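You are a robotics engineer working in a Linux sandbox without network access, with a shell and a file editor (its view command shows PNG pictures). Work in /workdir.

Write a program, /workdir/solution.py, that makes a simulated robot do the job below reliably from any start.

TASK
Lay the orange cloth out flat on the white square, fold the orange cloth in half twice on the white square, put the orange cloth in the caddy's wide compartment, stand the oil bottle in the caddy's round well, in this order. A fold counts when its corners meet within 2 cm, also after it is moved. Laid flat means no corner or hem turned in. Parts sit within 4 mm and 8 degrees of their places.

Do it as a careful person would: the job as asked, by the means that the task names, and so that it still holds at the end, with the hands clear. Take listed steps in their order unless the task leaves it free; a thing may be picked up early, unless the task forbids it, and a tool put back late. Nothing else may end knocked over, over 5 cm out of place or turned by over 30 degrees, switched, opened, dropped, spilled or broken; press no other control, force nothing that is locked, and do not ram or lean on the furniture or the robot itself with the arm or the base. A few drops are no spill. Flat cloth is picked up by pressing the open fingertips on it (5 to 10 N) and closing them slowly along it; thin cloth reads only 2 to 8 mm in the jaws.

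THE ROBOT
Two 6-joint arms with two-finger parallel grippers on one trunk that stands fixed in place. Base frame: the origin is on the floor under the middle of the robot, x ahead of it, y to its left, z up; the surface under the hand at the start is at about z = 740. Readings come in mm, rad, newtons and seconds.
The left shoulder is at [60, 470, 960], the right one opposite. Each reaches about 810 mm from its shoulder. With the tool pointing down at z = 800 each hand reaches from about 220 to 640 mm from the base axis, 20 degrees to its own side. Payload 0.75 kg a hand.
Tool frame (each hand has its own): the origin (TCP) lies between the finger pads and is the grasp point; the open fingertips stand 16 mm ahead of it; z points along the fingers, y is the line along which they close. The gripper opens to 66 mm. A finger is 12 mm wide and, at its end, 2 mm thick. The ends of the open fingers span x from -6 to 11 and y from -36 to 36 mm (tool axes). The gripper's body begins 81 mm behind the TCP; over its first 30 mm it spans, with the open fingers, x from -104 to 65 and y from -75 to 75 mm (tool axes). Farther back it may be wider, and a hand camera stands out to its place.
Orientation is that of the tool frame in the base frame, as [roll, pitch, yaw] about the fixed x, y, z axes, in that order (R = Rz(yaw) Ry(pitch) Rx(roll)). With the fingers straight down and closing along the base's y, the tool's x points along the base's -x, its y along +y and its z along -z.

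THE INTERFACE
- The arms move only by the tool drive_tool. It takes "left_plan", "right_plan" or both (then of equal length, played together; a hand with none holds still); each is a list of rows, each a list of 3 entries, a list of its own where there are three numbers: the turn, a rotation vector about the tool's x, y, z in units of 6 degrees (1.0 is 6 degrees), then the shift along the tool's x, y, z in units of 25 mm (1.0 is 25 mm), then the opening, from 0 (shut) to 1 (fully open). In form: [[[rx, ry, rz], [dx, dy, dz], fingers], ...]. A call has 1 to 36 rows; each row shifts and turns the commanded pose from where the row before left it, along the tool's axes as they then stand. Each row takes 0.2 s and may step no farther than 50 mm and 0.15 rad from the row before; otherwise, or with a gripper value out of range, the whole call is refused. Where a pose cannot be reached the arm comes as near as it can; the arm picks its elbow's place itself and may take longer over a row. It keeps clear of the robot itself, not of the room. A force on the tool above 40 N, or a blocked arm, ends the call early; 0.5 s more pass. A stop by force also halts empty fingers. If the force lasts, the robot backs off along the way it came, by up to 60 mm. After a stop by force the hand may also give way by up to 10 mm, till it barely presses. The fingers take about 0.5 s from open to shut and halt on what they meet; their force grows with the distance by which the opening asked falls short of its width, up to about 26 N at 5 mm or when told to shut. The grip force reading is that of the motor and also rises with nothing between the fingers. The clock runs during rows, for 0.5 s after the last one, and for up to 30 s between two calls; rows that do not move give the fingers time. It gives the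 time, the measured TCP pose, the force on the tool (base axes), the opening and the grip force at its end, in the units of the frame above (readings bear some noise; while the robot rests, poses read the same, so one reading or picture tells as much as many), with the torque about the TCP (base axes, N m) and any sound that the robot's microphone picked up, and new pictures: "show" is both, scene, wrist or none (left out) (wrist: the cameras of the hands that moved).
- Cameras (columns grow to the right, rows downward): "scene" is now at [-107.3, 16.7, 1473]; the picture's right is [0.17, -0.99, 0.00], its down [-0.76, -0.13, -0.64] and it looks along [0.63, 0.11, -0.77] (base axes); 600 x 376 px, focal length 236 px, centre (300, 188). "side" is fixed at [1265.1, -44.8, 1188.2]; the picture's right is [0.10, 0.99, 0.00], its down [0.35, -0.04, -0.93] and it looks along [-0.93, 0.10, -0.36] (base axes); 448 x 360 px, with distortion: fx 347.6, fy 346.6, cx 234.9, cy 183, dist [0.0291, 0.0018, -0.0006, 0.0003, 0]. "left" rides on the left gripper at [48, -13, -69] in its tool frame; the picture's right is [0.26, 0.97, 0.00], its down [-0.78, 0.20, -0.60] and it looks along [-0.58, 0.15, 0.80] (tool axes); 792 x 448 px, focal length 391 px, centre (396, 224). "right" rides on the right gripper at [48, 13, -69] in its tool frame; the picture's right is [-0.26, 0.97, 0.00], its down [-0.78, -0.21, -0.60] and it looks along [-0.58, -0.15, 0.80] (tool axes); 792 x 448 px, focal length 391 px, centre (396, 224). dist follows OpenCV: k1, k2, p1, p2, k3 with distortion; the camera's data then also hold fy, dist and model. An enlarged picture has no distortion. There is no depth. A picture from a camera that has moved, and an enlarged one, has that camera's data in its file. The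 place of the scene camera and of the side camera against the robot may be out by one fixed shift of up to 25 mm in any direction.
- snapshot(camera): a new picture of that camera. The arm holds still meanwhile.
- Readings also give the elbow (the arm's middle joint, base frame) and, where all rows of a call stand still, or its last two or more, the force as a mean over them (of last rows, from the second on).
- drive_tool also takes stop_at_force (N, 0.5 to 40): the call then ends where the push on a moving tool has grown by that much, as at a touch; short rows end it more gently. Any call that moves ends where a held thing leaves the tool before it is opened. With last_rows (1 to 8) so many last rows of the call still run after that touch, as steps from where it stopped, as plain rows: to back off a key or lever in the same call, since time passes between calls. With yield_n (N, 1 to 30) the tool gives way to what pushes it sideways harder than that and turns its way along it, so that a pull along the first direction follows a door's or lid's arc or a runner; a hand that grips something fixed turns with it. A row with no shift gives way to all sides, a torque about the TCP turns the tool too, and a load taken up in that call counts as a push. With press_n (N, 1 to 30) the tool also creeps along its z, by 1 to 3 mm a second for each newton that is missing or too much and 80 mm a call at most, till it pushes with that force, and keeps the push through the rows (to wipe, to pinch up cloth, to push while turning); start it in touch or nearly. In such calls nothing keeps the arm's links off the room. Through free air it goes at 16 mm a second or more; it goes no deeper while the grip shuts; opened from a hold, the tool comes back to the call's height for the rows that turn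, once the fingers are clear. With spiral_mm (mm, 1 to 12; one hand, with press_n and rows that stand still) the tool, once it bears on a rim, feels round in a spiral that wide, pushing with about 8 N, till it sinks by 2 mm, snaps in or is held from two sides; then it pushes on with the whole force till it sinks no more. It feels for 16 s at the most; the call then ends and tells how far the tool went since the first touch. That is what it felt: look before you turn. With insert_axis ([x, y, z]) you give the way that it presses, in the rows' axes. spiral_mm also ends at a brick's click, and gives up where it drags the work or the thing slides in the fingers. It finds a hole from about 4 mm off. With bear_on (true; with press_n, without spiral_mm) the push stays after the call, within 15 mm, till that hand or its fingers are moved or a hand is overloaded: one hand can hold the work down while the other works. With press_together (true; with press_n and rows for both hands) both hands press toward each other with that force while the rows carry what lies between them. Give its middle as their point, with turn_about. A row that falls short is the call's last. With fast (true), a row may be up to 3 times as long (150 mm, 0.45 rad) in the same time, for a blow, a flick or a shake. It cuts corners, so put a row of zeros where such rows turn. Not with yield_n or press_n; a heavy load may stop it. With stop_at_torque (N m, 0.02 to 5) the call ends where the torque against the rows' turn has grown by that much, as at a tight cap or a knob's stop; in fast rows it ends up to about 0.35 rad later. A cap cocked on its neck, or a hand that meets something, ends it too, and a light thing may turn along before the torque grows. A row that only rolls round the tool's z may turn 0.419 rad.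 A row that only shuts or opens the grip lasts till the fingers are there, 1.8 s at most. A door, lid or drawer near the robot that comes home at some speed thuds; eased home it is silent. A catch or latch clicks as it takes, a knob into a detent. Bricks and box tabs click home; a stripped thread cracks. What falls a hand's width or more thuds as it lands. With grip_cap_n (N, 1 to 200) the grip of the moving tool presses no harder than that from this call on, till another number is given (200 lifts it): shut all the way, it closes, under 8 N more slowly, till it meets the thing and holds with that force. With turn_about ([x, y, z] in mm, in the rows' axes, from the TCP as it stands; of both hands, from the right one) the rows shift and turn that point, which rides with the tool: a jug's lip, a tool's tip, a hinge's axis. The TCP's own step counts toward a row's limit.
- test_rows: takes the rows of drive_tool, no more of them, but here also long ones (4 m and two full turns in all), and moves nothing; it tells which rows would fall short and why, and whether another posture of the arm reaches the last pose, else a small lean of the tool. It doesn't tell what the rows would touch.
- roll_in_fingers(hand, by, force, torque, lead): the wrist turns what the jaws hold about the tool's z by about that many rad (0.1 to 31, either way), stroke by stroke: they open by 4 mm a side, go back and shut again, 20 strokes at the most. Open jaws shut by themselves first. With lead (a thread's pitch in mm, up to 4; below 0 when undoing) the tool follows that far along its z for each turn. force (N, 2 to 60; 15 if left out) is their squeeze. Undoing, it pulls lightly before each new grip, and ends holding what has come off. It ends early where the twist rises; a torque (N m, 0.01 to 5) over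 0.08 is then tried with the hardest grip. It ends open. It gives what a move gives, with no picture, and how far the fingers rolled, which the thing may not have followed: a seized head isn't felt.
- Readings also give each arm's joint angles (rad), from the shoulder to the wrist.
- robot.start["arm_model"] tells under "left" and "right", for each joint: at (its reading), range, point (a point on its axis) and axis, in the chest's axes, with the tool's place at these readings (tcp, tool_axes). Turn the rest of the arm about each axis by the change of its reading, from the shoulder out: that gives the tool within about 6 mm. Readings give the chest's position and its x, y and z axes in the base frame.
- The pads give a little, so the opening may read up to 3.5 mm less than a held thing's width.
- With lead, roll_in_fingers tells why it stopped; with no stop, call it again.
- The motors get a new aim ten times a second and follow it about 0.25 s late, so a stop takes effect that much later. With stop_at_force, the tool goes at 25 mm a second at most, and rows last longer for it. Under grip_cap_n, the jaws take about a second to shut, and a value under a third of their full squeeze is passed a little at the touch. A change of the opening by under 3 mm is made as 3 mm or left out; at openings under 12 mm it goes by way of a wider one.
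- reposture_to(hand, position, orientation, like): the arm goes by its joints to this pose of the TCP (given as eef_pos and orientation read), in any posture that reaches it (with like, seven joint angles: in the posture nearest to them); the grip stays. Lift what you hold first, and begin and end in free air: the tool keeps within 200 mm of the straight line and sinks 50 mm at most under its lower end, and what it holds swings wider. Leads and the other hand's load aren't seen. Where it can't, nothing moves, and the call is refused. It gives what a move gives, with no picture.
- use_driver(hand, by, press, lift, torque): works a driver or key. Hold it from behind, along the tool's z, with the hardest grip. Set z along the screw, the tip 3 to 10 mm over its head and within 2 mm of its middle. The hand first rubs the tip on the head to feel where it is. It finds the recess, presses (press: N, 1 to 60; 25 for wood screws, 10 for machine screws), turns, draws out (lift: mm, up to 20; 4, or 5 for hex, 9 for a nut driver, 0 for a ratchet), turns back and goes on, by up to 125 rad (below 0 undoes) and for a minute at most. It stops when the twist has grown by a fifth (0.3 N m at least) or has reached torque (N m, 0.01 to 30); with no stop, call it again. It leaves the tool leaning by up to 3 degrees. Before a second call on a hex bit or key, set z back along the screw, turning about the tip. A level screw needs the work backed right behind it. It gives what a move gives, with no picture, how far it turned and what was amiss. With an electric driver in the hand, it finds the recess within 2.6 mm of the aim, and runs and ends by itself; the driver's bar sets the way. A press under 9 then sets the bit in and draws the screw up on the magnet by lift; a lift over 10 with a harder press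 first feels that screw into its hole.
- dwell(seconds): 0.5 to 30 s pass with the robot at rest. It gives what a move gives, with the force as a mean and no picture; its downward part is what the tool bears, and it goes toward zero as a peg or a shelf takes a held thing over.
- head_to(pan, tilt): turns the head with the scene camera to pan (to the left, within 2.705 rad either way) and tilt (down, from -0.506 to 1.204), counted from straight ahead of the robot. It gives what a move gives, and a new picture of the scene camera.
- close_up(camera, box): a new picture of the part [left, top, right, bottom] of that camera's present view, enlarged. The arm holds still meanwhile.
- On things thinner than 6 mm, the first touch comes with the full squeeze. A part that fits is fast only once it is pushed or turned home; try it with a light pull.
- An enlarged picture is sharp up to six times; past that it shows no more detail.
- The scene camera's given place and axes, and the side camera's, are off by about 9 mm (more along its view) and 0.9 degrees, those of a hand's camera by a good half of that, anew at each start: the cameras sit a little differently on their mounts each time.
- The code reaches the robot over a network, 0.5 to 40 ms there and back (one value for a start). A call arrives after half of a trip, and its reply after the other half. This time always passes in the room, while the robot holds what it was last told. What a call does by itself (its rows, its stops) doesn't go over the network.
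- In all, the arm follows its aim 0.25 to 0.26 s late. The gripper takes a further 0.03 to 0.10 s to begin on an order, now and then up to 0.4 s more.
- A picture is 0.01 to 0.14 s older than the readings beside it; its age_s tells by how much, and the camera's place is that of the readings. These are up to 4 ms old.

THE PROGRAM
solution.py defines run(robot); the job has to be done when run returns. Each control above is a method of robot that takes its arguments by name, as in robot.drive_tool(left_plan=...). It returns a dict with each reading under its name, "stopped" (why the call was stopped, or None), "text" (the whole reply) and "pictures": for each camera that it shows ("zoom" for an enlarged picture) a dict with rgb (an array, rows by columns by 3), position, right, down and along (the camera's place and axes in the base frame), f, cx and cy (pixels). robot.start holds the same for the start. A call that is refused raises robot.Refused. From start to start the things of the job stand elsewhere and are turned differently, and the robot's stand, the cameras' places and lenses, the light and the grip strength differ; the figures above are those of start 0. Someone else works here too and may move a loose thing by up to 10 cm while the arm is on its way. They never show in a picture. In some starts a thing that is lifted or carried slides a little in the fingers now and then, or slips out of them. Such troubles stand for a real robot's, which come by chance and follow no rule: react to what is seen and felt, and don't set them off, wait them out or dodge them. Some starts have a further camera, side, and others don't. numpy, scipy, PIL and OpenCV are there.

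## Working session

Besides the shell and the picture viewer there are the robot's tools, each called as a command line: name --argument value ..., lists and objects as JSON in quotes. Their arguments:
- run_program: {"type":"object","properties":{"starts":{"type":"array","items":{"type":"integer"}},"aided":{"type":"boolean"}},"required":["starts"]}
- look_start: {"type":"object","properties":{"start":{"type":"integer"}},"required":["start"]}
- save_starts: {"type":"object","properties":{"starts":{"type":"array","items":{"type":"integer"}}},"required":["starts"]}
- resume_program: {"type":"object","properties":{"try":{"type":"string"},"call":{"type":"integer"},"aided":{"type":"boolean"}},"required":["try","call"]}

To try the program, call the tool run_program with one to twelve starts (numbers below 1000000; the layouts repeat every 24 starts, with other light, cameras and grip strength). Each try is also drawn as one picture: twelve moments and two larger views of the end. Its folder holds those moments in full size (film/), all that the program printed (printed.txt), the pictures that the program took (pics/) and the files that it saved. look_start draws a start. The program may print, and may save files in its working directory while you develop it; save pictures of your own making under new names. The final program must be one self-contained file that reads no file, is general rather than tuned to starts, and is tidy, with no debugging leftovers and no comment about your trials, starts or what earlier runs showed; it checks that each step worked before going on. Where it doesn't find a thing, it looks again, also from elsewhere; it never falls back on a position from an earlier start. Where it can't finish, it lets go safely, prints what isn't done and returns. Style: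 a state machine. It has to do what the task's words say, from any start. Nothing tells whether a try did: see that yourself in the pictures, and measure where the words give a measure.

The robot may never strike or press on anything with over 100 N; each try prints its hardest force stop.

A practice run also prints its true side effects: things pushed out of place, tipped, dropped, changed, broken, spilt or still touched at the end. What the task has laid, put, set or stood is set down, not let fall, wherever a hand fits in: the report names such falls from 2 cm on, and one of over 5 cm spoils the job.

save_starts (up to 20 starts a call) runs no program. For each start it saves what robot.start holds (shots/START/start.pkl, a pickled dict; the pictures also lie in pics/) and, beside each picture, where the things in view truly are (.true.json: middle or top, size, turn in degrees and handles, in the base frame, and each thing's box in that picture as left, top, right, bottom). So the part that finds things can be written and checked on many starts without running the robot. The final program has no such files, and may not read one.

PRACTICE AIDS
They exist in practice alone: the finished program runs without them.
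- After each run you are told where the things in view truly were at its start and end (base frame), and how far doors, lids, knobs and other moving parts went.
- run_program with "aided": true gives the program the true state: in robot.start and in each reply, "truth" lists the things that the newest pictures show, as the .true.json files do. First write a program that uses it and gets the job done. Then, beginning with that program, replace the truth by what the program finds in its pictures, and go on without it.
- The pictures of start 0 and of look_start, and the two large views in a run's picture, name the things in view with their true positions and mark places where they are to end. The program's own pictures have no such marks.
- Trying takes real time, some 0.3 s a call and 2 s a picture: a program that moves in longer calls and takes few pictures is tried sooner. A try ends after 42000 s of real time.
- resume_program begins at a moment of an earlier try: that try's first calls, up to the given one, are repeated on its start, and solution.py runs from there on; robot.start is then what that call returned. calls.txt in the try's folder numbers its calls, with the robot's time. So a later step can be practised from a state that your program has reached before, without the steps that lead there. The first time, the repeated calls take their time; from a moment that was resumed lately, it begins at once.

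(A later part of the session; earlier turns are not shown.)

```bash
cd /workdir; ls; wc -l src/*.py
```

```text
__pycache__
an1.py
an10.py
an11.py
an12.py
an2.py
an3.py
an4.py
an5.py
an6.py
an7.py
an8.py
an9.py
build.sh
lib.py
mont.py
ms.sh
old
pics
runs
shots
solution.py
src
start0
sur
t1.py
vz.py
   285 src/base.py
   134 src/cloth.py
    19 src/e1.py
    36 src/e2.py
    64 src/e3.py
    25 src/exp_common.py
    14 src/grip.py
   186 src/handling.py
   110 src/job_bottle.py
   167 src/job_flat.py
   102 src/job_fold.py
    91 src/job_look.py
    51 src/r10.py
    63 src/r3.py
    85 src/r4.py
    47 src/r5.py
    31 src/r6.py
    72 src/r7.py
    24 src/r8.py
    18 src/r9.py
    79 src/things.py
   231 src/vision.py
  1934 total
```

```bash
cd /workdir; cat src/base.py src/handling.py
```

```text
"""Lay a cloth flat, fold it twice, put it in a caddy and stand a bottle in the caddy's well.

Lengths are in mm and angles in rad, in the base frame. A pose is (tip, axes): the point between
the fingertips and the tool's axes as columns.
"""
import collections
import copy
import re

import cv2
import numpy as np
from scipy import ndimage, optimize
from scipy.spatial.transform import Rotation

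HANDS = ("left", "right")
SIDE = {"left": 1.0, "right": -1.0}
SHOULDER = {hand: np.array([60.0, 470.0 * SIDE[hand], 960.0]) for hand in HANDS}
UPPER_ARM, FOREARM, WRIST_TO_TIP, TCP_TO_TIP = 305.9, 300.0, 216.0, 16.0
WRIST_REACH = 586.0
LOWEST_ELBOW = (302.0, 47.0)
FRICTION = np.array([1.5, 3.3, 5.9, 3.2, 2.8, 3.1]) / 1000
LOADED_FRICTION = np.array([0.0, 9.7, 0.0, 0.0, 0.0, 0.0]) / 1000
SAG = np.array([0.0, 20.2, 12.9, 0.0, 0.0, 0.0]) / 1000
REVERSAL = np.array([1.0, 3.0, 3.0, 3.0, 3.0, 3.0]) / 1000
FULL_OPEN = 66.0
FINGER_CORNERS = np.array([[8.3, -33.8, 0.0], [8.3, 33.8, 0.0]])
STAND_FRONT, STAND_TOP = 208.0, 833.0
UP = np.array([0.0, 0.0, 1.0])

TABLE = 740.0
TABLE_FRONT, TABLE_RIGHT = 300.0, 550.0  # from the middle of the white square
SQUARE = 380.0
CLOTH = 300.0
CADDY_TOP, CADDY_FLOOR = TABLE + 40.0, TABLE + 6.0
COMPARTMENT = np.array([196.0, 190.0])
WELL, WELL_TO_COMPARTMENT = 41.5, 126.5
BOTTLE, BOTTLE_HEIGHT, CAP, CAP_HEIGHT = 40.0, 114.0, 23.5, 16.0


# ---------------------------------------------------------------- geometry

def norm(v):
    return float(np.linalg.norm(v))


def unit(v):
    return np.asarray(v, float) / (norm(v) + 1e-12)


def heading(angle):
    return np.array([np.cos(angle), np.sin(angle)])


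def bearing(v):
    return float(np.arctan2(v[1], v[0]))


def wrapped(angle, period=2 * np.pi):
    return (angle + period / 2) % period - period / 2


def cross2(a, b):
    return a[..., 0] * b[..., 1] - a[..., 1] * b[..., 0]


def turned(points, angle):
    c, s = np.cos(angle), np.sin(angle)
    return np.asarray(points, float) @ np.array([[c, s], [-s, c]])


def raised(points, z):
    points = np.asarray(points, float)[..., :2]
    return np.concatenate([points, np.full_like(points[..., :1], z)], -1)


def rectangle(middle, size, yaw=0.0):
    return middle[:2] + turned(np.array([[-0.5, -0.5], [0.5, -0.5], [0.5, 0.5], [-0.5, 0.5]]) * size, yaw)


def spin(vector):
    return cv2.Rodrigues(np.asarray(vector, float))[0]


def attitude(yaw=0.0, tilt=0.0):
    """Tool axes with the fingers down, leaning by tilt toward the heading yaw; the jaws close level."""
    return spin(UP * yaw) @ spin([0.0, -tilt, 0.0]) @ np.diag([-1.0, 1.0, -1.0])


# ---------------------------------------------------------------- the arms

def radial(hand, point):
    return bearing(np.asarray(point)[:2] - SHOULDER[hand][:2])


def extension(hand, tip, axes):
    """How far the arm is stretched; low poses count for more, since the elbow stays above the shoulder."""
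    wrist = tip - WRIST_TO_TIP * axes[:, 2] - SHOULDER[hand]
    from_elbow = np.hypot(max(norm(wrist[:2]) - LOWEST_ELBOW[0], 0.0), min(wrist[2] - LOWEST_ELBOW[1], 0.0))
    return max(norm(wrist), WRIST_REACH + from_elbow - (FOREARM - 8.0))


def joint_lines(hand, tip, axes):
    """A point on each joint's axis, and the axis, with the elbow up."""
    shoulder, wrist = SHOULDER[hand], tip - WRIST_TO_TIP * axes[:, 2]
    along, length = unit(wrist - shoulder), norm(wrist - shoulder)
    across = unit(np.cross(UP, along))
    foot = (UPPER_ARM ** 2 - FOREARM ** 2 + length ** 2) / (2 * length)
    elbow = shoulder + foot * along + np.sqrt(max(UPPER_ARM ** 2 - foot ** 2, 0.0)) * np.cross(along, across)
    forearm = unit(wrist - elbow)
    return ([shoulder, shoulder, elbow, wrist, wrist, wrist],
            [UP, across, across, forearm, unit(np.cross(forearm, axes[:, 2])), axes[:, 2]])


def wrist_bend(hand, tip, axes):
    """How far the tool is bent down from the forearm's line; at zero the wrist locks."""
    _, lines = joint_lines(hand, tip, axes)
    return float(np.arctan2(np.cross(lines[3], axes[:, 2]) @ lines[1], lines[3] @ axes[:, 2]))


def displaced(lines, offsets, tip, axes):
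    """The pose after each joint has turned by its offset."""
    for point, axis, angle in list(zip(*lines, offsets))[::-1]:
        turn = spin(axis * angle)
        tip, axes = point + turn @ (tip - point), turn @ axes
    return tip, axes


def within_reach(hand, tip, axes):
    """The axes, leant away from the shoulder or toward it just as far as the arm needs."""
    across = raised(heading(radial(hand, tip) + np.pi / 2), 0.0)
    for _ in range(180):
        if extension(hand, tip, axes) <= WRIST_REACH:
            break
        axes = spin(-0.01 * across) @ axes
    for _ in range(90):
        back = spin(0.01 * across) @ axes
        if wrist_bend(hand, tip, axes) >= 0.3 or extension(hand, tip, back) > WRIST_REACH:
            break
        axes = back
    return axes


def level_attitude(hand, tip, yaw, most_tilt=0.8):
    """The most upright (yaw, tilt) with level jaws, as near to yaw as the arm reaches; or None."""
    outward = radial(hand, tip)
    wanted = wrapped(yaw - outward, np.pi)
    for share in np.linspace(1.0, 0.0, 11):
        swing = wanted * share
        for tilt in np.arange(0.0, most_tilt + 0.01, 0.02):
            if extension(hand, tip, attitude(outward + swing, tilt)) <= WRIST_REACH - 3:
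                if abs(np.sin(swing)) * np.sin(tilt) < 0.3:
                    return outward + swing, tilt
                break
    return None


def joint_turns(lines, before, after):
    """How far each joint turns on a short way between two poses."""
    effect = np.array([np.append(np.cross(axis, after[0] - point), 200 * axis) for point, axis in zip(*lines)]).T
    change = np.append(after[0] - before[0], 200 * Rotation.from_matrix(after[1] @ before[1].T).as_rotvec())
    return np.linalg.solve(effect.T @ effect + 25 * np.eye(6), effect.T @ change)


def joint_lag(lines, tip, axes, trend):
    """How far each joint rests from its command, by weight and by friction against its trend (-1 to 1)."""
    load = np.array([axis @ np.cross(tip - 120 * axes[:, 2] - point, -UP) for point, axis in zip(*lines)]) / 500
    return SAG * load - trend * (FRICTION + LOADED_FRICTION * load)


class Arms:
    """Drives both hands to true poses, allowing for the joints' offsets, sag and friction."""

    def __init__(self, robot):
        self.robot = robot
        self.last = robot.start
        self.offsets = {hand: np.zeros(6) for hand in HANDS}
        self.trend = {hand: np.zeros(6) for hand in HANDS}
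        self.opening = {hand: self.width(hand) if self.width(hand) > 12 else 0.0 for hand in HANDS}
        self.sent, self.aims = {}, {}
        for hand in HANDS:
            self.take_over(hand)

    def take_over(self, hand):
        """Rows are relative to the robot's own command; this makes that command known."""
        self.sent[hand], self.aims[hand] = self.reading(hand), self.pose(hand)
        try:
            self.last = self.robot.reposture_to(hand=hand, position=self.last[hand + "_eef_pos"],
                                                orientation=self.last[hand + "_orientation"],
                                                like=self.last[hand + "_joint angles"])
        except self.robot.Refused:
            pass

    def reading(self, hand):
        axes = Rotation.from_euler("xyz", self.last[hand + "_orientation"]).as_matrix()
        return np.array(self.last[hand + "_eef_pos"]) + TCP_TO_TIP * axes[:, 2], axes

    def pose(self, hand):
        reading = self.reading(hand)
        return displaced(joint_lines(hand, *reading), self.offsets[hand], *reading)

    def aim(self, hand):
        return self.aims[hand]

    def miss(self, hand):
        return self.pose(hand)[0] - self.aims[hand][0]

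    def width(self, hand):
        return self.last[hand + "_grip_width"]

    def rows(self, hand, track):
        """The rows for a track, the command and trend that they end with, and whether they fell behind."""
        rows, behind = [], False
        (tip, axes), before, trend = self.sent[hand], self.aims[hand], self.trend[hand]
        for *wanted, opening in track:
            lines = joint_lines(hand, *wanted)
            trend = np.clip(trend + joint_turns(lines, before, wanted) / REVERSAL, -1, 1)
            new_tip, new_axes = displaced(lines, -self.offsets[hand] - joint_lag(lines, *wanted, trend), *wanted)
            shift = axes.T @ (new_tip - TCP_TO_TIP * new_axes[:, 2] - tip + TCP_TO_TIP * axes[:, 2])
            turn = Rotation.from_matrix(axes.T @ new_axes).as_rotvec()
            behind = norm(shift) > 50.0 or norm(turn) > 0.152
            shift = shift * min(1.0, 49.5 / (norm(shift) + 1e-9)) * (norm(shift) > 0.02)
            turn = turn * min(1.0, 0.148 / (norm(turn) + 1e-9)) * (norm(turn) > 1e-4)
            rows.append([(np.degrees(turn) / 6).tolist(), (shift / 25).tolist(),
                         float(np.clip(opening / FULL_OPEN, 0, 1))])
            new_axes = axes @ spin(turn)
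            tip, axes = tip + axes @ shift + TCP_TO_TIP * (new_axes[:, 2] - axes[:, 2]), new_axes
            before = wanted
        return rows, (tip, axes), trend, behind

    def play(self, tracks, through_slips=True, **options):
        """Plays a (tip, axes, opening) for each row and hand. False if something cut it short.

        Thin cloth that settles in the jaws reads like a slip, so the caller checks whether it is really gone.
        """
        count = len(next(iter(tracks.values())))
        first, spare = 0, 3
        while first < count:
            plans = {hand: self.rows(hand, track[first:first + 36]) for hand, track in tracks.items()}
            if spare and count - first < 36 and any(plan[3] for plan in plans.values()):
                tracks = {hand: track + track[-1:] for hand, track in tracks.items()}
                count, spare = count + 1, spare - 1
                continue
            self.last = self.robot.drive_tool(**{hand + "_plan": plans[hand][0] for hand in plans}, **options)
            stopped = self.last["stopped"] or ""
            cut = bool(stopped) or "out of reach" in self.last["text"]
            for hand, (rows, end, trend, _) in plans.items():
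                self.opening[hand] = rows[-1][2] * FULL_OPEN
                if stopped:
                    self.sent[hand], self.aims[hand] = self.reading(hand), self.pose(hand)
                elif cut:
                    self.take_over(hand)
                else:
                    self.sent[hand], self.trend[hand] = end, trend
                    self.aims[hand] = tracks[hand][first + len(rows) - 1][:2]
            slip = re.search(r"row (\d+).*left the tool", stopped)
            if cut and not (slip and through_slips):
                return False
            first += int(slip.group(1)) if slip else 36
        return True

    def move(self, paths, speed=220.0, **options):
        """Moves hands together through equally many waypoints (tip, axes, opening); None keeps a value."""
        now = {hand: (*self.aim(hand), self.opening[hand]) for hand in paths}
        tracks = {hand: [] for hand in paths}
        for points in zip(*paths.values()):
            goals, turns, count = {}, {}, 1.0
            for hand, point in zip(paths, points):
                tip, axes, opening = (old if new is None else new
                                      for old, new in zip(now[hand], (*point, None, None)))
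                goals[hand] = (tip, within_reach(hand, tip, axes), opening)
                turns[hand] = Rotation.from_matrix(now[hand][1].T @ goals[hand][1]).as_rotvec()
                count = max(count, norm(tip - now[hand][0]) / (0.2 * speed), norm(turns[hand]) / 0.135)
            for share in np.linspace(0, 1, int(np.ceil(count - 1e-6)) + 1)[1:]:
                for hand in paths:
                    tip = now[hand][0] + share * (goals[hand][0] - now[hand][0])
                    axes = within_reach(hand, tip, now[hand][1] @ spin(share * turns[hand]))
                    opening = goals[hand][2]
                    if opening > 12:
                        opening = max(12.0, now[hand][2] + share * (opening - now[hand][2]))
                    tracks[hand].append((tip, axes, opening))
            now = goals
        return self.play(tracks, **options)

    def rest(self, hands, rows=1, **options):
        return self.play({hand: [(*self.aim(hand), self.opening[hand])] * rows for hand in hands}, **options)


# ---------------------------------------------------------------- handling cloth

class Pinch:
    """Where a hand is to pinch: the outer finger's spot, the way from it to the inner finger, and the opening.

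    The inner finger stays put while the jaws shut, unless the pinch is centred.
    """

    def __init__(self, hand, outer, inward, opening=40.0, centred=False, floor=TABLE, stance=None):
        self.hand, self.opening, self.centred, self.floor = hand, opening, centred, floor
        self.middle = outer + unit(inward) * opening / 2
        outward = heading(radial(hand, self.middle))
        utmost = self.middle + outward * (6.0 + max(0.0, outward @ unit(inward)) * opening / 2 * (not centred))
        self.stance = stance or level_attitude(hand, raised(utmost, floor), bearing(inward) + np.pi / 2)
        if self.middle[0] < STAND_FRONT + 7 + 0.1 * abs(self.middle[1] - SHOULDER[hand][1]):
            self.stance = None
        if self.stance:
            self.yaw, self.tilt = self.stance
            self.axes = attitude(self.yaw, self.tilt)
            self.sign = np.sign(self.axes[:2, 1] @ inward)
            self.line = self.sign * self.axes[:2, 1]
            self.askew = abs(float(cross2(self.line, unit(inward))))

    @classmethod
    def at_tip(cls, hand, tip, inset=13.0, opening=38.0, floor=TABLE):
        """Across a tip, along its middle line."""
        return cls(hand, tip.place + inset * tip.inward, tip.inward, opening, floor=floor)

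    @classmethod
    def along_hem(cls, hand, outer, along, inside, inset=9.0, opening=38.0, centred=False):
        """A pleat in a hem, with both fingers on the cloth even where the jaws can't be set parallel to it."""
        across = turned(unit(along), np.pi / 2)
        across *= np.sign(across @ inside)
        pinch = cls(hand, outer + inset * across, along, opening, centred)
        if pinch.stance:
            pinch.middle = pinch.middle + across * max(0.0, pinch.askew * opening / 2 - 2.0)
        return pinch

    def touch(self):
        """The tool's tip when the fingers touch down."""
        pad = min(9.0, 2.5 + 20 * self.tilt)
        return raised(self.middle - pad * self.axes[:2, 0], touch_height(self.axes, self.floor))

    def widen(self, more):
        self.opening += more
        if not self.centred:
            self.middle = self.middle + self.line * more / 2


def touch_height(axes, floor=TABLE):
    return floor + 0.5 + 9.0 * norm(axes[:2, 2])


class Handler:
    """The hands' moves with the cloth."""

    def __init__(self, arms):
        self.arms = arms
        self.held = {}

    def holds(self, *hands):
        return all(hand in self.held and self.arms.width(hand) > 0.25 for hand in hands)

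    def press_on(self, spots, depth=4.5):
        """From just above, brings each tip to its spot and aims so much deeper, which presses with about 10 N."""
        arms = self.arms
        arms.move({hand: [(spot - depth * UP,)] for hand, spot in spots.items()}, speed=50)
        short = {hand: np.clip(depth - arms.miss(hand)[2], -4, 4) for hand in spots}
        if max(map(abs, short.values())) > 2.0:
            arms.move({hand: [(arms.aim(hand)[0] - short[hand] * UP,)] for hand in spots})

    def work_jaws(self, pinches, widths):
        """Takes the pressed jaws through these shares of each pinch's opening."""
        tracks = {}
        for p in pinches:
            tip, axes = self.arms.aim(p.hand)
            start = self.arms.opening[p.hand]
            slide = 0.0 if p.centred else p.sign / 2
            tracks[p.hand] = [(tip + slide * (start - width) * axes[:, 1], axes, width) for width in widths(p)]
        self.arms.play(tracks)

    def shut_on(self, pinches):
        self.press_on({p.hand: p.touch() for p in pinches})
        self.note('down', {p.hand: p.touch() for p in pinches})
        self.work_jaws(pinches, lambda p: (*np.linspace(p.opening, 13.0, 6)[1:], 0.0, 0.0))
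        self.note('shut', {p.hand: p.touch() for p in pinches})
        self.held.update({p.hand: p for p in pinches})

    def pinch(self, pinches, retry=True, from_side=0.0):
        """Presses the open fingertips on the cloth and shuts them. True if every hand then holds some."""
        arms = self.arms
        arms.move({p.hand: [(p.touch() + [0, SIDE[p.hand] * from_side, 90], p.axes, p.opening),
                            (p.touch() + 40 * UP,), (p.touch() + 12 * UP,)] for p in pinches})
        self.shut_on(pinches)
        missed = [p for p in pinches if not self.holds(p.hand)]
        if missed and retry:
            for p in missed:
                p.widen(14.0)
            arms.move({p.hand: [(arms.aim(p.hand)[0] + 20 * UP, None, 12.0), (p.touch() + 16 * UP, None, p.opening), (None,)]
                       for p in missed})
            self.shut_on(missed)
        return self.holds(*(p.hand for p in pinches))

    def let_go(self, hands, sweep=(0.0, 0.0)):
        """Opens the jaws; a sweep lays over the flap that stood in them."""
        paths = {}
        for hand in hands:
            tip = self.arms.aim(hand)[0] + raised(sweep, 0.0)
            paths[hand] = [(None, None, 16.0 if any(sweep) else 34.0), (None,), (tip,), (tip + 45 * UP,)]
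            self.held.pop(hand, None)
        self.arms.move(paths, speed=110)

    def unpinch(self, hands):
        """Presses down and opens the jaws along the table, which draws the pleats flat again."""
        arms = self.arms
        pinches = [self.held.pop(hand) for hand in hands]
        self.press_on({p.hand: raised(arms.aim(p.hand)[0], touch_height(arms.aim(p.hand)[1], p.floor)) for p in pinches}, 3.5)
        self.note('updown')
        self.work_jaws(pinches, lambda p: np.linspace(12.0, min(FULL_OPEN, p.opening + 6), 5))
        arms.move({hand: [(arms.aim(hand)[0] + 45 * UP,)] for hand in hands}, speed=110)

    def drag(self, strokes, opening=16.0):
        """Presses the fingertips on the cloth and slides it: (from, to) for each hand. False if out of reach."""
        stances = {hand: level_attitude(hand, raised(max(ends, key=lambda p: norm(p - SHOULDER[hand][:2])), TABLE),
                                        radial(hand, ends[1])) for hand, ends in strokes.items()}
        if not all(stances.values()):
            return False
        arms = self.arms
        axes = {hand: attitude(*stance) for hand, stance in stances.items()}
        spots = {hand: raised(strokes[hand][0], touch_height(axes[hand])) for hand in strokes}
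        arms.move({hand: [(spot + 80 * UP, axes[hand], opening), (spot + 12 * UP,)] for hand, spot in spots.items()})
        self.press_on(spots)
        self.note('dragdown')
        arms.move({hand: [(raised(strokes[hand][1], arms.aim(hand)[0][2]),)] for hand in strokes}, speed=70)
        self.note('dragged')
        arms.move({hand: [(arms.aim(hand)[0] + 45 * UP,)] for hand in strokes}, speed=110)
        return True

    @staticmethod
    def trail(length, travel, slack=20.0, last=6.0):
        """(distance, height) of a hand that lays hanging cloth down: level at first, so that its end trails."""
        laid = min(25 + slack, 0.3 * length)
        return [(0.0, length + slack), (travel - length + laid - 10, length - laid), (travel - 25, last + 12), (travel, last)]

    def lay_kite(self, hand, start, end):
        """Hangs the cloth from one hand and draws it out on the table."""
        tip, _ = self.arms.aim(hand)
        self.arms.move({hand: [(tip + 100 * UP,), (raised((tip[:2] + start) / 2, TABLE + 380), attitude()),
                               (raised(start, TABLE + 445), attitude())]})
        self.arms.move({hand: [(raised(start + gone * unit(end - start), TABLE + height), attitude())
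                               for gone, height in self.trail(392.0, norm(end - start), 32.0, 14.0)]}, speed=200)

    def lay(self, start, end, length, stretch=3.0, ease=20.0, keep_tilts=False):
        """Both hands lift the cloth till it hangs by this length, turn it across the way and lay it from start to end."""
        arms = self.arms
        tips = {hand: arms.pose(hand)[0][:2] for hand in HANDS}
        middle, line = (tips["left"] + tips["right"]) / 2, tips["left"] - tips["right"]
        turn, span = wrapped(np.pi / 2 - bearing(line)), norm(line) + stretch
        yaws = {hand: bearing(arms.aim(hand)[1][:2, 1]) - np.pi / 2 for hand in HANDS}
        tilts = {hand: self.held[hand].tilt for hand in HANDS}

        def waypoint(hand, place, height, share, width, upright=1.0):
            tip = raised(place + SIDE[hand] * width / 2 * heading(bearing(line) + share * turn), TABLE + height)
            return tip, attitude(yaws[hand] + share * turn, tilts[hand] * (1.0 if keep_tilts else 1 - upright))

        lift, down = {}, {}
        for hand in HANDS:
            lift[hand] = [(raised(tips[hand] - SIDE[hand] * ease / 2 * unit(line), TABLE + 50),)]
            for share in np.linspace(0, 1, 6):
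                height = np.interp(share, [0.0, 0.8], [100.0, length + 35])
                lift[hand].append(waypoint(hand, middle + share * (start - middle), height, share, norm(line) - ease, share))
            lift[hand].append(waypoint(hand, start, length + 35, 1.0, span))
            down[hand] = [waypoint(hand, start + gone * unit(end - start), height, 1.0, span)
                          for gone, height in self.trail(length, norm(end - start))]
            stance = None if keep_tilts else level_attitude(hand, raised(down[hand][-1][0], TABLE), yaws[hand] + turn)
            if stance and abs(wrapped(stance[0] - yaws[hand] - turn)) > np.pi / 2:
                stance = (stance[0] + np.pi, -stance[1])
            axes = attitude(*stance) if stance else down[hand][-1][1]
            down[hand][-2:] = [(tip + 9 * norm(axes[:2, 2]) * UP, axes) for tip, _ in down[hand][-2:]]
        arms.move(lift)
        self.hang()
        arms.move(down, speed=200)
        self.note('laid')
        return self.holds(*HANDS)
```

```bash
cd /workdir; cat src/job_look.py src/job_flat.py src/job_fold.py
```

```text
# ---------------------------------------------------------------- the job

class Job:
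    def __init__(self, robot):
        self.robot = robot
        self.arms = Arms(robot)
        self.eyes = Eyes(robot, self.arms)
        self.handler = Handler(self.arms)
        self.square, self.square_yaw = None, 0.0
        self.cloth = None
        self.well, self.caddy_yaw, self.grip = None, 0.0, None
        self.spent = collections.Counter()
        self.just_held, self.tail = [], None
        self.random = np.random.default_rng(0)

    # ------------------------------------------------------------ moving about and looking

    def park(self, hands=HANDS, wide=True):
        """Lifts the hands and takes them to the sides, out of the scene camera's way."""
        paths = {}
        for hand in hands:
            tip, axes = self.arms.aim(hand)
            place = np.array([340.0, 470.0 * SIDE[hand], 1010.0])
            if not wide:
                place = np.array([np.clip(tip[0], 330.0, 520.0), self.square[1] + 235.0 * SIDE[hand], 900.0])
                place[1] = SIDE[hand] * max(SIDE[hand] * place[1], 190.0)
            if norm(tip - place) > 30:
                paths[hand] = [(raised(tip, max(tip[2], 860.0)), axes), (place, attitude(), 44.0)]
        if paths:
            self.arms.move(paths, speed=240)

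    def calibrate(self):
        self.park()
        self.eyes.turn_head(0.0, 0.85)
        middle = rough_square(self.eyes.scene(raised(rectangle(np.array([520.0, 20.0]), (680, 800)), TABLE)))
        if middle is None:
            return False
        scene = self.eyes.scene(raised(rectangle(middle, SQUARE + 130), TABLE))
        shots = {hand: [] for hand in HANDS}
        for around, distance, height in ((1.6, 370, 260), (2.4, 270, 330), (1.4, 250, 280), (1.8, 220, 180)):
            paths = {}
            for hand in HANDS:
                tip = raised(middle + distance * heading(SIDE[hand] * around), TABLE + height)
                tip[0] = np.clip(tip[0], 290.0, 560.0)
                toward = middle - tip[:2]
                paths[hand] = [(tip, attitude(bearing(toward), np.arctan2(norm(toward), height) - 0.42), FULL_OPEN)]
            self.arms.move(paths, speed=240)
            self.arms.rest(HANDS, show="wrist")
            for hand in HANDS:
                shots[hand].append(self.eyes.raw_wrist(hand))
        result = self.eyes.calibrate(middle, scene, shots)
        if result:
            self.square, self.square_yaw = result
        return bool(result)

    def see_cloth(self):
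        zone = rectangle(self.square + [0, -170], (680, 820))
        outline = orange_outline(self.eyes.scene(raised(zone, TABLE)), self.square)
        if outline is not None:
            low, high = outline.points.min(0), outline.points.max(0)
            zone = rectangle((low + high) / 2, np.maximum(high - low + 70, (200, 460)))
            self.view = self.eyes.scene(raised(zone, TABLE))
            outline = orange_outline(self.view, self.square) or outline
        self.cloth = outline
        return outline

    def spend(self, what, most=4):
        self.spent[what] += 1
        return self.spent[what] <= most

    def step_aside(self):
        """Takes the left hand out of the view of the caddy and the bottle."""
        tip, axes = self.arms.aim("left")
        self.arms.move({"left": [(raised(tip, max(tip[2], 930.0)), axes), (np.array([290.0, 610.0, 1030.0]), attitude(0.5))]}, speed=240)

    def look_elsewhere(self, state):
        return state if self.spend('look', 1) else None

    def see_caddy(self):
        """Finds the well and the caddy's heading; a well that the bottle hides keeps its last place."""
        view = self.eyes.scene(raised(rectangle(self.square + [20, 420], (520, 560)), CADDY_TOP))
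        well = find_well(view, self.square + [100, 330], 140)
        if well is not None:
            self.well, self.caddy_yaw = well, caddy_yaw(view, well)
        return view

    def on_table(self, pinch):
        offset = pinch.middle - self.square
        return bool(pinch.stance) and offset[0] > 18 - TABLE_FRONT and offset[1] > 18 - TABLE_RIGHT

    # ------------------------------------------------------------ states that lay the cloth flat

    def lay_lane(self, away, span):
        """Where the middle between the hands starts and ends when they lay the open cloth down."""
        x, y = self.square
        y += np.clip(-y, -28.0, 28.0)
        if away:
            end = min(max(x + 140, 590.0), SHOULDER["left"][0] + np.sqrt(706 ** 2 - (470 + abs(y) - span / 2) ** 2))
            return np.array([max(end - 390, 255.0, x - TABLE_FRONT + 15), y]), np.array([end, y])
        end = max(np.clip(x - 150, 270.0, 320.0), x - TABLE_FRONT + 40)
        return np.array([min(end + 390, 680.0), y]), np.array([end, y])

    def survey(self):
        self.park(wide=False)
        cloth = self.see_cloth()
        if cloth is None:
            return self.look_elsewhere(self.survey)
        if cloth.area > 0.88 * CLOTH ** 2:
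            if self.lies_flat():
                return self.fold_once if self.well_placed() else self.tug
        if cloth.area > 0.6 * CLOTH ** 2 and self.hem_choices():
            return self.take_hem
        return self.take_tip

    def lies_flat(self):
        sheet = Sheet(self.cloth)
        return self.cloth.area > 0.94 * CLOTH ** 2 and sheet.gaps.max() < 14 and sheet.sides.min() > CLOTH - 22

    def flat_place(self):
        """Where the open cloth is best laid: on the square, as near to the hands' common reach as that allows."""
        return self.square + np.clip([470.0, 0.0] - self.square, -27, 27)

    def well_placed(self):
        sheet = Sheet(self.cloth)
        return np.abs(sheet.corners - self.square).max() < SQUARE / 2 + 2 and abs(sheet.yaw) < 0.2

    def tug(self):
        """Two fingertips near the leading corners slide the open cloth to its place and pull its hem straight."""
        sheet, place = Sheet(self.cloth), self.flat_place()
        ahead = 1.0 if place[0] > sheet.middle[0] else -1.0
        strokes = {}
        for hand, index in zip(HANDS, (2, 1) if ahead > 0 else (3, 0)):
            inset = np.array([ahead * 27.0, SIDE[hand] * 20.0])
            goal = place + np.array([ahead, SIDE[hand]]) * CLOTH / 2
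            strokes[hand] = (sheet.corners[index] - turned(inset, sheet.yaw), goal - inset)
        if not self.handler.drag(strokes):
            return self.take_hem
        return self.survey

    def take_tip(self):
        """The right hand takes the likeliest corner and draws the cloth out by it."""
        self.park()
        cloth = self.see_cloth()
        if cloth is None:
            return self.look_elsewhere(self.survey)
        heaped = cloth.area < 0.3 * CLOTH ** 2
        tips = [(tip.cornerness * self.random.uniform(0.7, 1.0), tip) for tip in cloth.tips
                if all(norm(tip.place - spot) > 60 for spot in self.just_held)]
        if self.tail is not None:
            tips.append((2.0, cloth.farthest(-np.linalg.norm(cloth.points - self.tail, axis=1))))
        elif heaped and self.spend("heap", 2):
            tips.append((2.0, cloth.farthest(cloth.points @ heading(1.8))))
        choices = [(value + norm(tip.place - cloth.middle) / 400, Pinch.at_tip("right", tip, *((9.0, 32.0) if heaped else ())))
                   for value, tip in tips]
        choices += [(0.0, Pinch("right", point, cloth.middle - point)) for point in cloth.points[::20]]
        choices = [(value - 0.6 * pinch.tilt, pinch) for value, pinch in choices if self.on_table(pinch)]
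        self.tail, self.just_held = None, []
        if not choices:
            return None
        if not self.handler.pinch([max(choices, key=lambda choice: choice[0])[1]]):
            self.handler.let_go(["right"])
            return self.take_tip
        start = np.array([max(335.0, self.square[0] - 225), min(self.square[1] + 160, 175.0)])
        self.handler.lay_kite("right", start, start + 540 * heading(-1.36))
        return self.take_tail

    def drop_anchor(self):
        self.just_held = [self.arms.pose("right")[0][:2]]
        self.handler.let_go(["right"])
        return self.take_tip

    def take_tail(self):
        """The left hand takes the hem near the far end; stretched between the hands, the cloth hangs as a triangle."""
        cloth = self.see_cloth()
        if cloth is None or not self.handler.holds("right"):
            return self.drop_anchor()
        anchor = self.arms.pose("right")[0][:2]
        reaches = np.linalg.norm(cloth.points - anchor, axis=1)
        tail = cloth.points[np.argmax(reaches)]
        choices = []
        if reaches.max() > 330 and reaches.min() < 60:
            for way in (1, -1):
                _, direction, run = cloth.edge_from(int(np.argmax(reaches)), way)
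                steps = int(np.clip(run - 16, 56, 90) / Outline.STEP)
                before, spot, after = cloth.points[(np.argmax(reaches) + way * steps + np.array([-8, 0, 8])) % len(reaches)]
                pinch = Pinch("left", spot + 9 * turned(unit(after - before), np.pi / 2), turned(after - before, np.pi / 2), 36.0)
                spread = abs(cross2(unit(spot - tail), unit(anchor - tail)))
                if self.on_table(pinch) and spread > 0.42:
                    choices.append((min(spread, 0.75) + steps / 150 - 0.2 * pinch.tilt, pinch))
        if not choices:
            self.tail = tail
            return self.drop_anchor()
        if not self.handler.pinch([max(choices, key=lambda choice: choice[0])[1]]):
            self.handler.let_go(["left"])
            self.park(["left"], wide=False)
            return self.take_tail if self.spend("tail", 3) else self.drop_anchor()
        span = norm(self.arms.pose("left")[0][:2] - anchor)
        start = np.array([max(275.0, self.square[0] - 275), min(self.square[1] + 140, 175.0) - span / 2])
        self.handler.lay(start, start + [335, 0], 240.0)
        self.handler.let_go(["left"])
        return self.take_apex

    def take_apex(self):
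        """The triangle's apex is a neighbour of the held corner; by these two the cloth hangs open."""
        self.park(["left"], wide=False)
        cloth = self.see_cloth()
        if cloth is None or not self.handler.holds("right"):
            return self.drop_anchor()
        anchor = self.arms.pose("right")[0][:2]
        apex = cloth.farthest(cloth.points @ heading(np.pi + 0.25))
        pinch = self.corner_pinch("left", apex, anchor)
        if not (self.on_table(pinch) and 205 < norm(apex.place - anchor) < 320):
            self.tail = apex.place
            return self.drop_anchor()
        if not self.handler.pinch([pinch]):
            self.handler.let_go(["left"])
            return self.take_apex if self.spend("apex", 3) else self.drop_anchor()
        return self.lay_open(False)

    def corner_pinch(self, hand, tip, other):
        along = unit(other - tip.place)
        return Pinch.along_hem(hand, tip.place + 12 * along, along, tip.inward)

    def hem_choices(self):
        """Pairs of neighbouring corners that the hands can take, the best first."""
        sheet, choices = Sheet(self.cloth), []
        for pair in ((0, 1), (1, 2), (2, 3), (3, 0)):
            left, right = sorted((sheet.tips[k] for k in pair), key=lambda tip: -tip.place[1])
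            line = left.place - right.place
            pinches = [self.corner_pinch("left", left, right.place), self.corner_pinch("right", right, left.place)]
            clean = left.cornerness + right.cornerness
            if (all(map(self.on_table, pinches)) and 230 < norm(line) < 330 and unit(line)[1] > 0.3
                    and (clean > 1.2 or self.cloth.area > 0.78 * CLOTH ** 2)):
                again = sum(norm(tip.place - spot) < 80 for tip in (left, right) for spot in self.just_held)
                value = clean - 0.6 * again - 0.3 * sum(p.tilt for p in pinches) - sum(sheet.gaps[k] for k in pair) / 60
                away = cross2(line, self.cloth.middle - right.place) > 0
                choices.append((value + unit(line)[1] + self.random.uniform(0, 0.2), pinches, away))
        return sorted(choices, key=lambda choice: -choice[0])

    def take_hem(self):
        """Both hands take two corners of the roughly spread cloth and lay it anew, the same side up."""
        choices = self.hem_choices()
        if not choices:
            return self.take_tip
        _, pinches, away = choices[0]
        if not self.handler.pinch(pinches):
            self.handler.let_go(HANDS)
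            return self.survey
        return self.lay_open(away)

    def lay_open(self, away):
        span = norm(self.arms.pose("left")[0] - self.arms.pose("right")[0])
        held = self.handler.lay(*self.lay_lane(away, span), 288.0)
        self.just_held = [self.arms.pose(hand)[0][:2] for hand in HANDS]
        (self.handler.unpinch if held else self.handler.let_go)(HANDS)
        return self.survey

    # ------------------------------------------------------------ states that fold the cloth and put it away

    def fold_once(self):
        """Lifted by the middles of its side hems, the cloth hangs in half; it is laid down so, spine first."""
        corners = Sheet(self.cloth).corners
        pinches = []
        for hand, near, far in (("left", 3, 2), ("right", 0, 1)):
            middle, along = (corners[near] + corners[far]) / 2, unit(corners[far] - corners[near])
            pinches.append(Pinch.along_hem(hand, middle - 20 * along, along, self.cloth.middle - middle, 11.0, 40.0, True))
        if not all(map(self.on_table, pinches)):
            return self.take_hem
        if not self.handler.pinch(pinches):
            self.handler.let_go(HANDS)
            return self.survey
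        end = np.array([max(self.square[0] - 168, 345.0), self.square[1] + np.clip(45 * self.far_side() - self.square[1], -33, 33)])
        self.handler.lay(end + [230, 0], end, 132.0, stretch=1.0, ease=4.0)
        self.handler.let_go(HANDS, sweep=(-22.0, 0.0))
        return self.check_half

    def far_side(self):
        """1 if the left hand is to take the folded strip's far edge, -1 if the right one."""
        return 1.0 if self.square[1] > -30 else -1.0

    def check_half(self):
        self.park(wide=False)
        if self.see_cloth() is None:
            return self.survey
        sides = Sheet(self.cloth).sides
        if min(sides[1], sides[3]) < CLOTH - 40 or not 120 < np.mean(sides[::2]) < 175:
            return self.survey
        return self.fold_twice

    def fold_twice(self):
        """The same with the strip. The hands stand one behind the other, the near one leaning well back."""
        sheet, side = Sheet(self.cloth), self.far_side()
        far_hand, near_hand = HANDS[::int(side)]
        near, far = (sheet.corners[[0, 3]].mean(0), sheet.corners[[1, 2]].mean(0))
        along = unit(far - near)
        across = turned(along, np.pi / 2)
        near, far = near + 9 * along, far - 11 * along
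        for swing in (0.0, 0.1, 0.2, 0.35):
            yaw = bearing(along) - side * swing
            tilt = next((t for t in np.arange(0.0, 0.6, 0.01)
                         if extension(far_hand, raised(far + 6 * along, TABLE), attitude(yaw, t)) < WRIST_REACH - 1), 0.6)
            if tilt < 0.15:
                break
        pinches = [Pinch(far_hand, far - 23 * across, across, 46.0, True, stance=(yaw, tilt)),
                   Pinch(near_hand, near - 23 * across, across, 46.0, True, stance=(bearing(along) + side * max(swing, 0.2), 0.7))]
        if not self.handler.pinch(pinches, from_side=130.0):
            self.handler.let_go(HANDS)
            return self.check_half
        if side > 0:
            end = np.array([max(self.square[0] - 165, 350.0), self.square[1] + np.clip(20 - self.square[1], -90, 90)])
        else:
            end = np.array([self.square[0] + 10, self.square[1] + np.clip(20 - self.square[1], -90, 90)])
        self.handler.lay(end + [side * 210, 0], end, 130.0, stretch=1.0, ease=0.0, keep_tilts=True)
        self.handler.let_go(HANDS, sweep=(-side * 22.0, 0.0))
        self.corner_index = 2 if side > 0 else 0
        return self.check_quarter

    def check_quarter(self):
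        self.park(wide=False)
        if self.see_cloth() is None:
            return self.survey
        sides = Sheet(self.cloth).sides
        if sides.min() < 105 or sides.max() > 185:
            return self.survey
        return self.stow_cloth

    def stow_cloth(self):
        """The left hand takes all four corners together and lays the folded cloth along the compartment's diagonal."""
        sheet = Sheet(self.cloth)
        self.step_aside()
        self.see_caddy()
        corner = sheet.corners[self.corner_index]
        pinch = self.stack_pinch(corner, unit(sheet.middle - corner))
        if not (self.on_table(pinch) and self.handler.pinch([pinch])):
            self.handler.let_go(["left"])
            return self.check_quarter
        tip, axes = self.arms.aim("left")
        self.arms.move({"left": [(raised(tip[:2] + 15 * pinch.line, TABLE + 60),)]}, speed=120)
        self.hang()
        self.arms.move({"left": [(raised(tip[:2] + 60 * pinch.line, TABLE + 225), attitude(pinch.yaw))]}, speed=150)
        self.hang()
        self.see_caddy()
        middle = self.well - WELL_TO_COMPARTMENT * heading(self.caddy_yaw)
        way = heading(self.caddy_yaw + np.pi / 4) * -np.sign(pinch.line @ heading(self.caddy_yaw + np.pi / 4))
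        axes = attitude(pinch.yaw + wrapped(bearing(-way) - bearing(pinch.line)))
        length = 212.0 - pinch.opening - self.stack_inset
        end = length - 98.0
        path = [(-190, length + 62), (-140, length + 30), (-100, length + 6), (-62, length - 22), (end - 25, 26), (end, 14)]
        self.arms.move({"left": [(raised(middle + gone * way, TABLE + height), axes) for gone, height in path]}, speed=140)
        self.hang()
        pinch.floor = CADDY_FLOOR
        self.stack_release(way)
        return self.check_stowed

    def check_stowed(self):
        self.step_aside()
        self.look_caddy()
        return self.take_bottle
```

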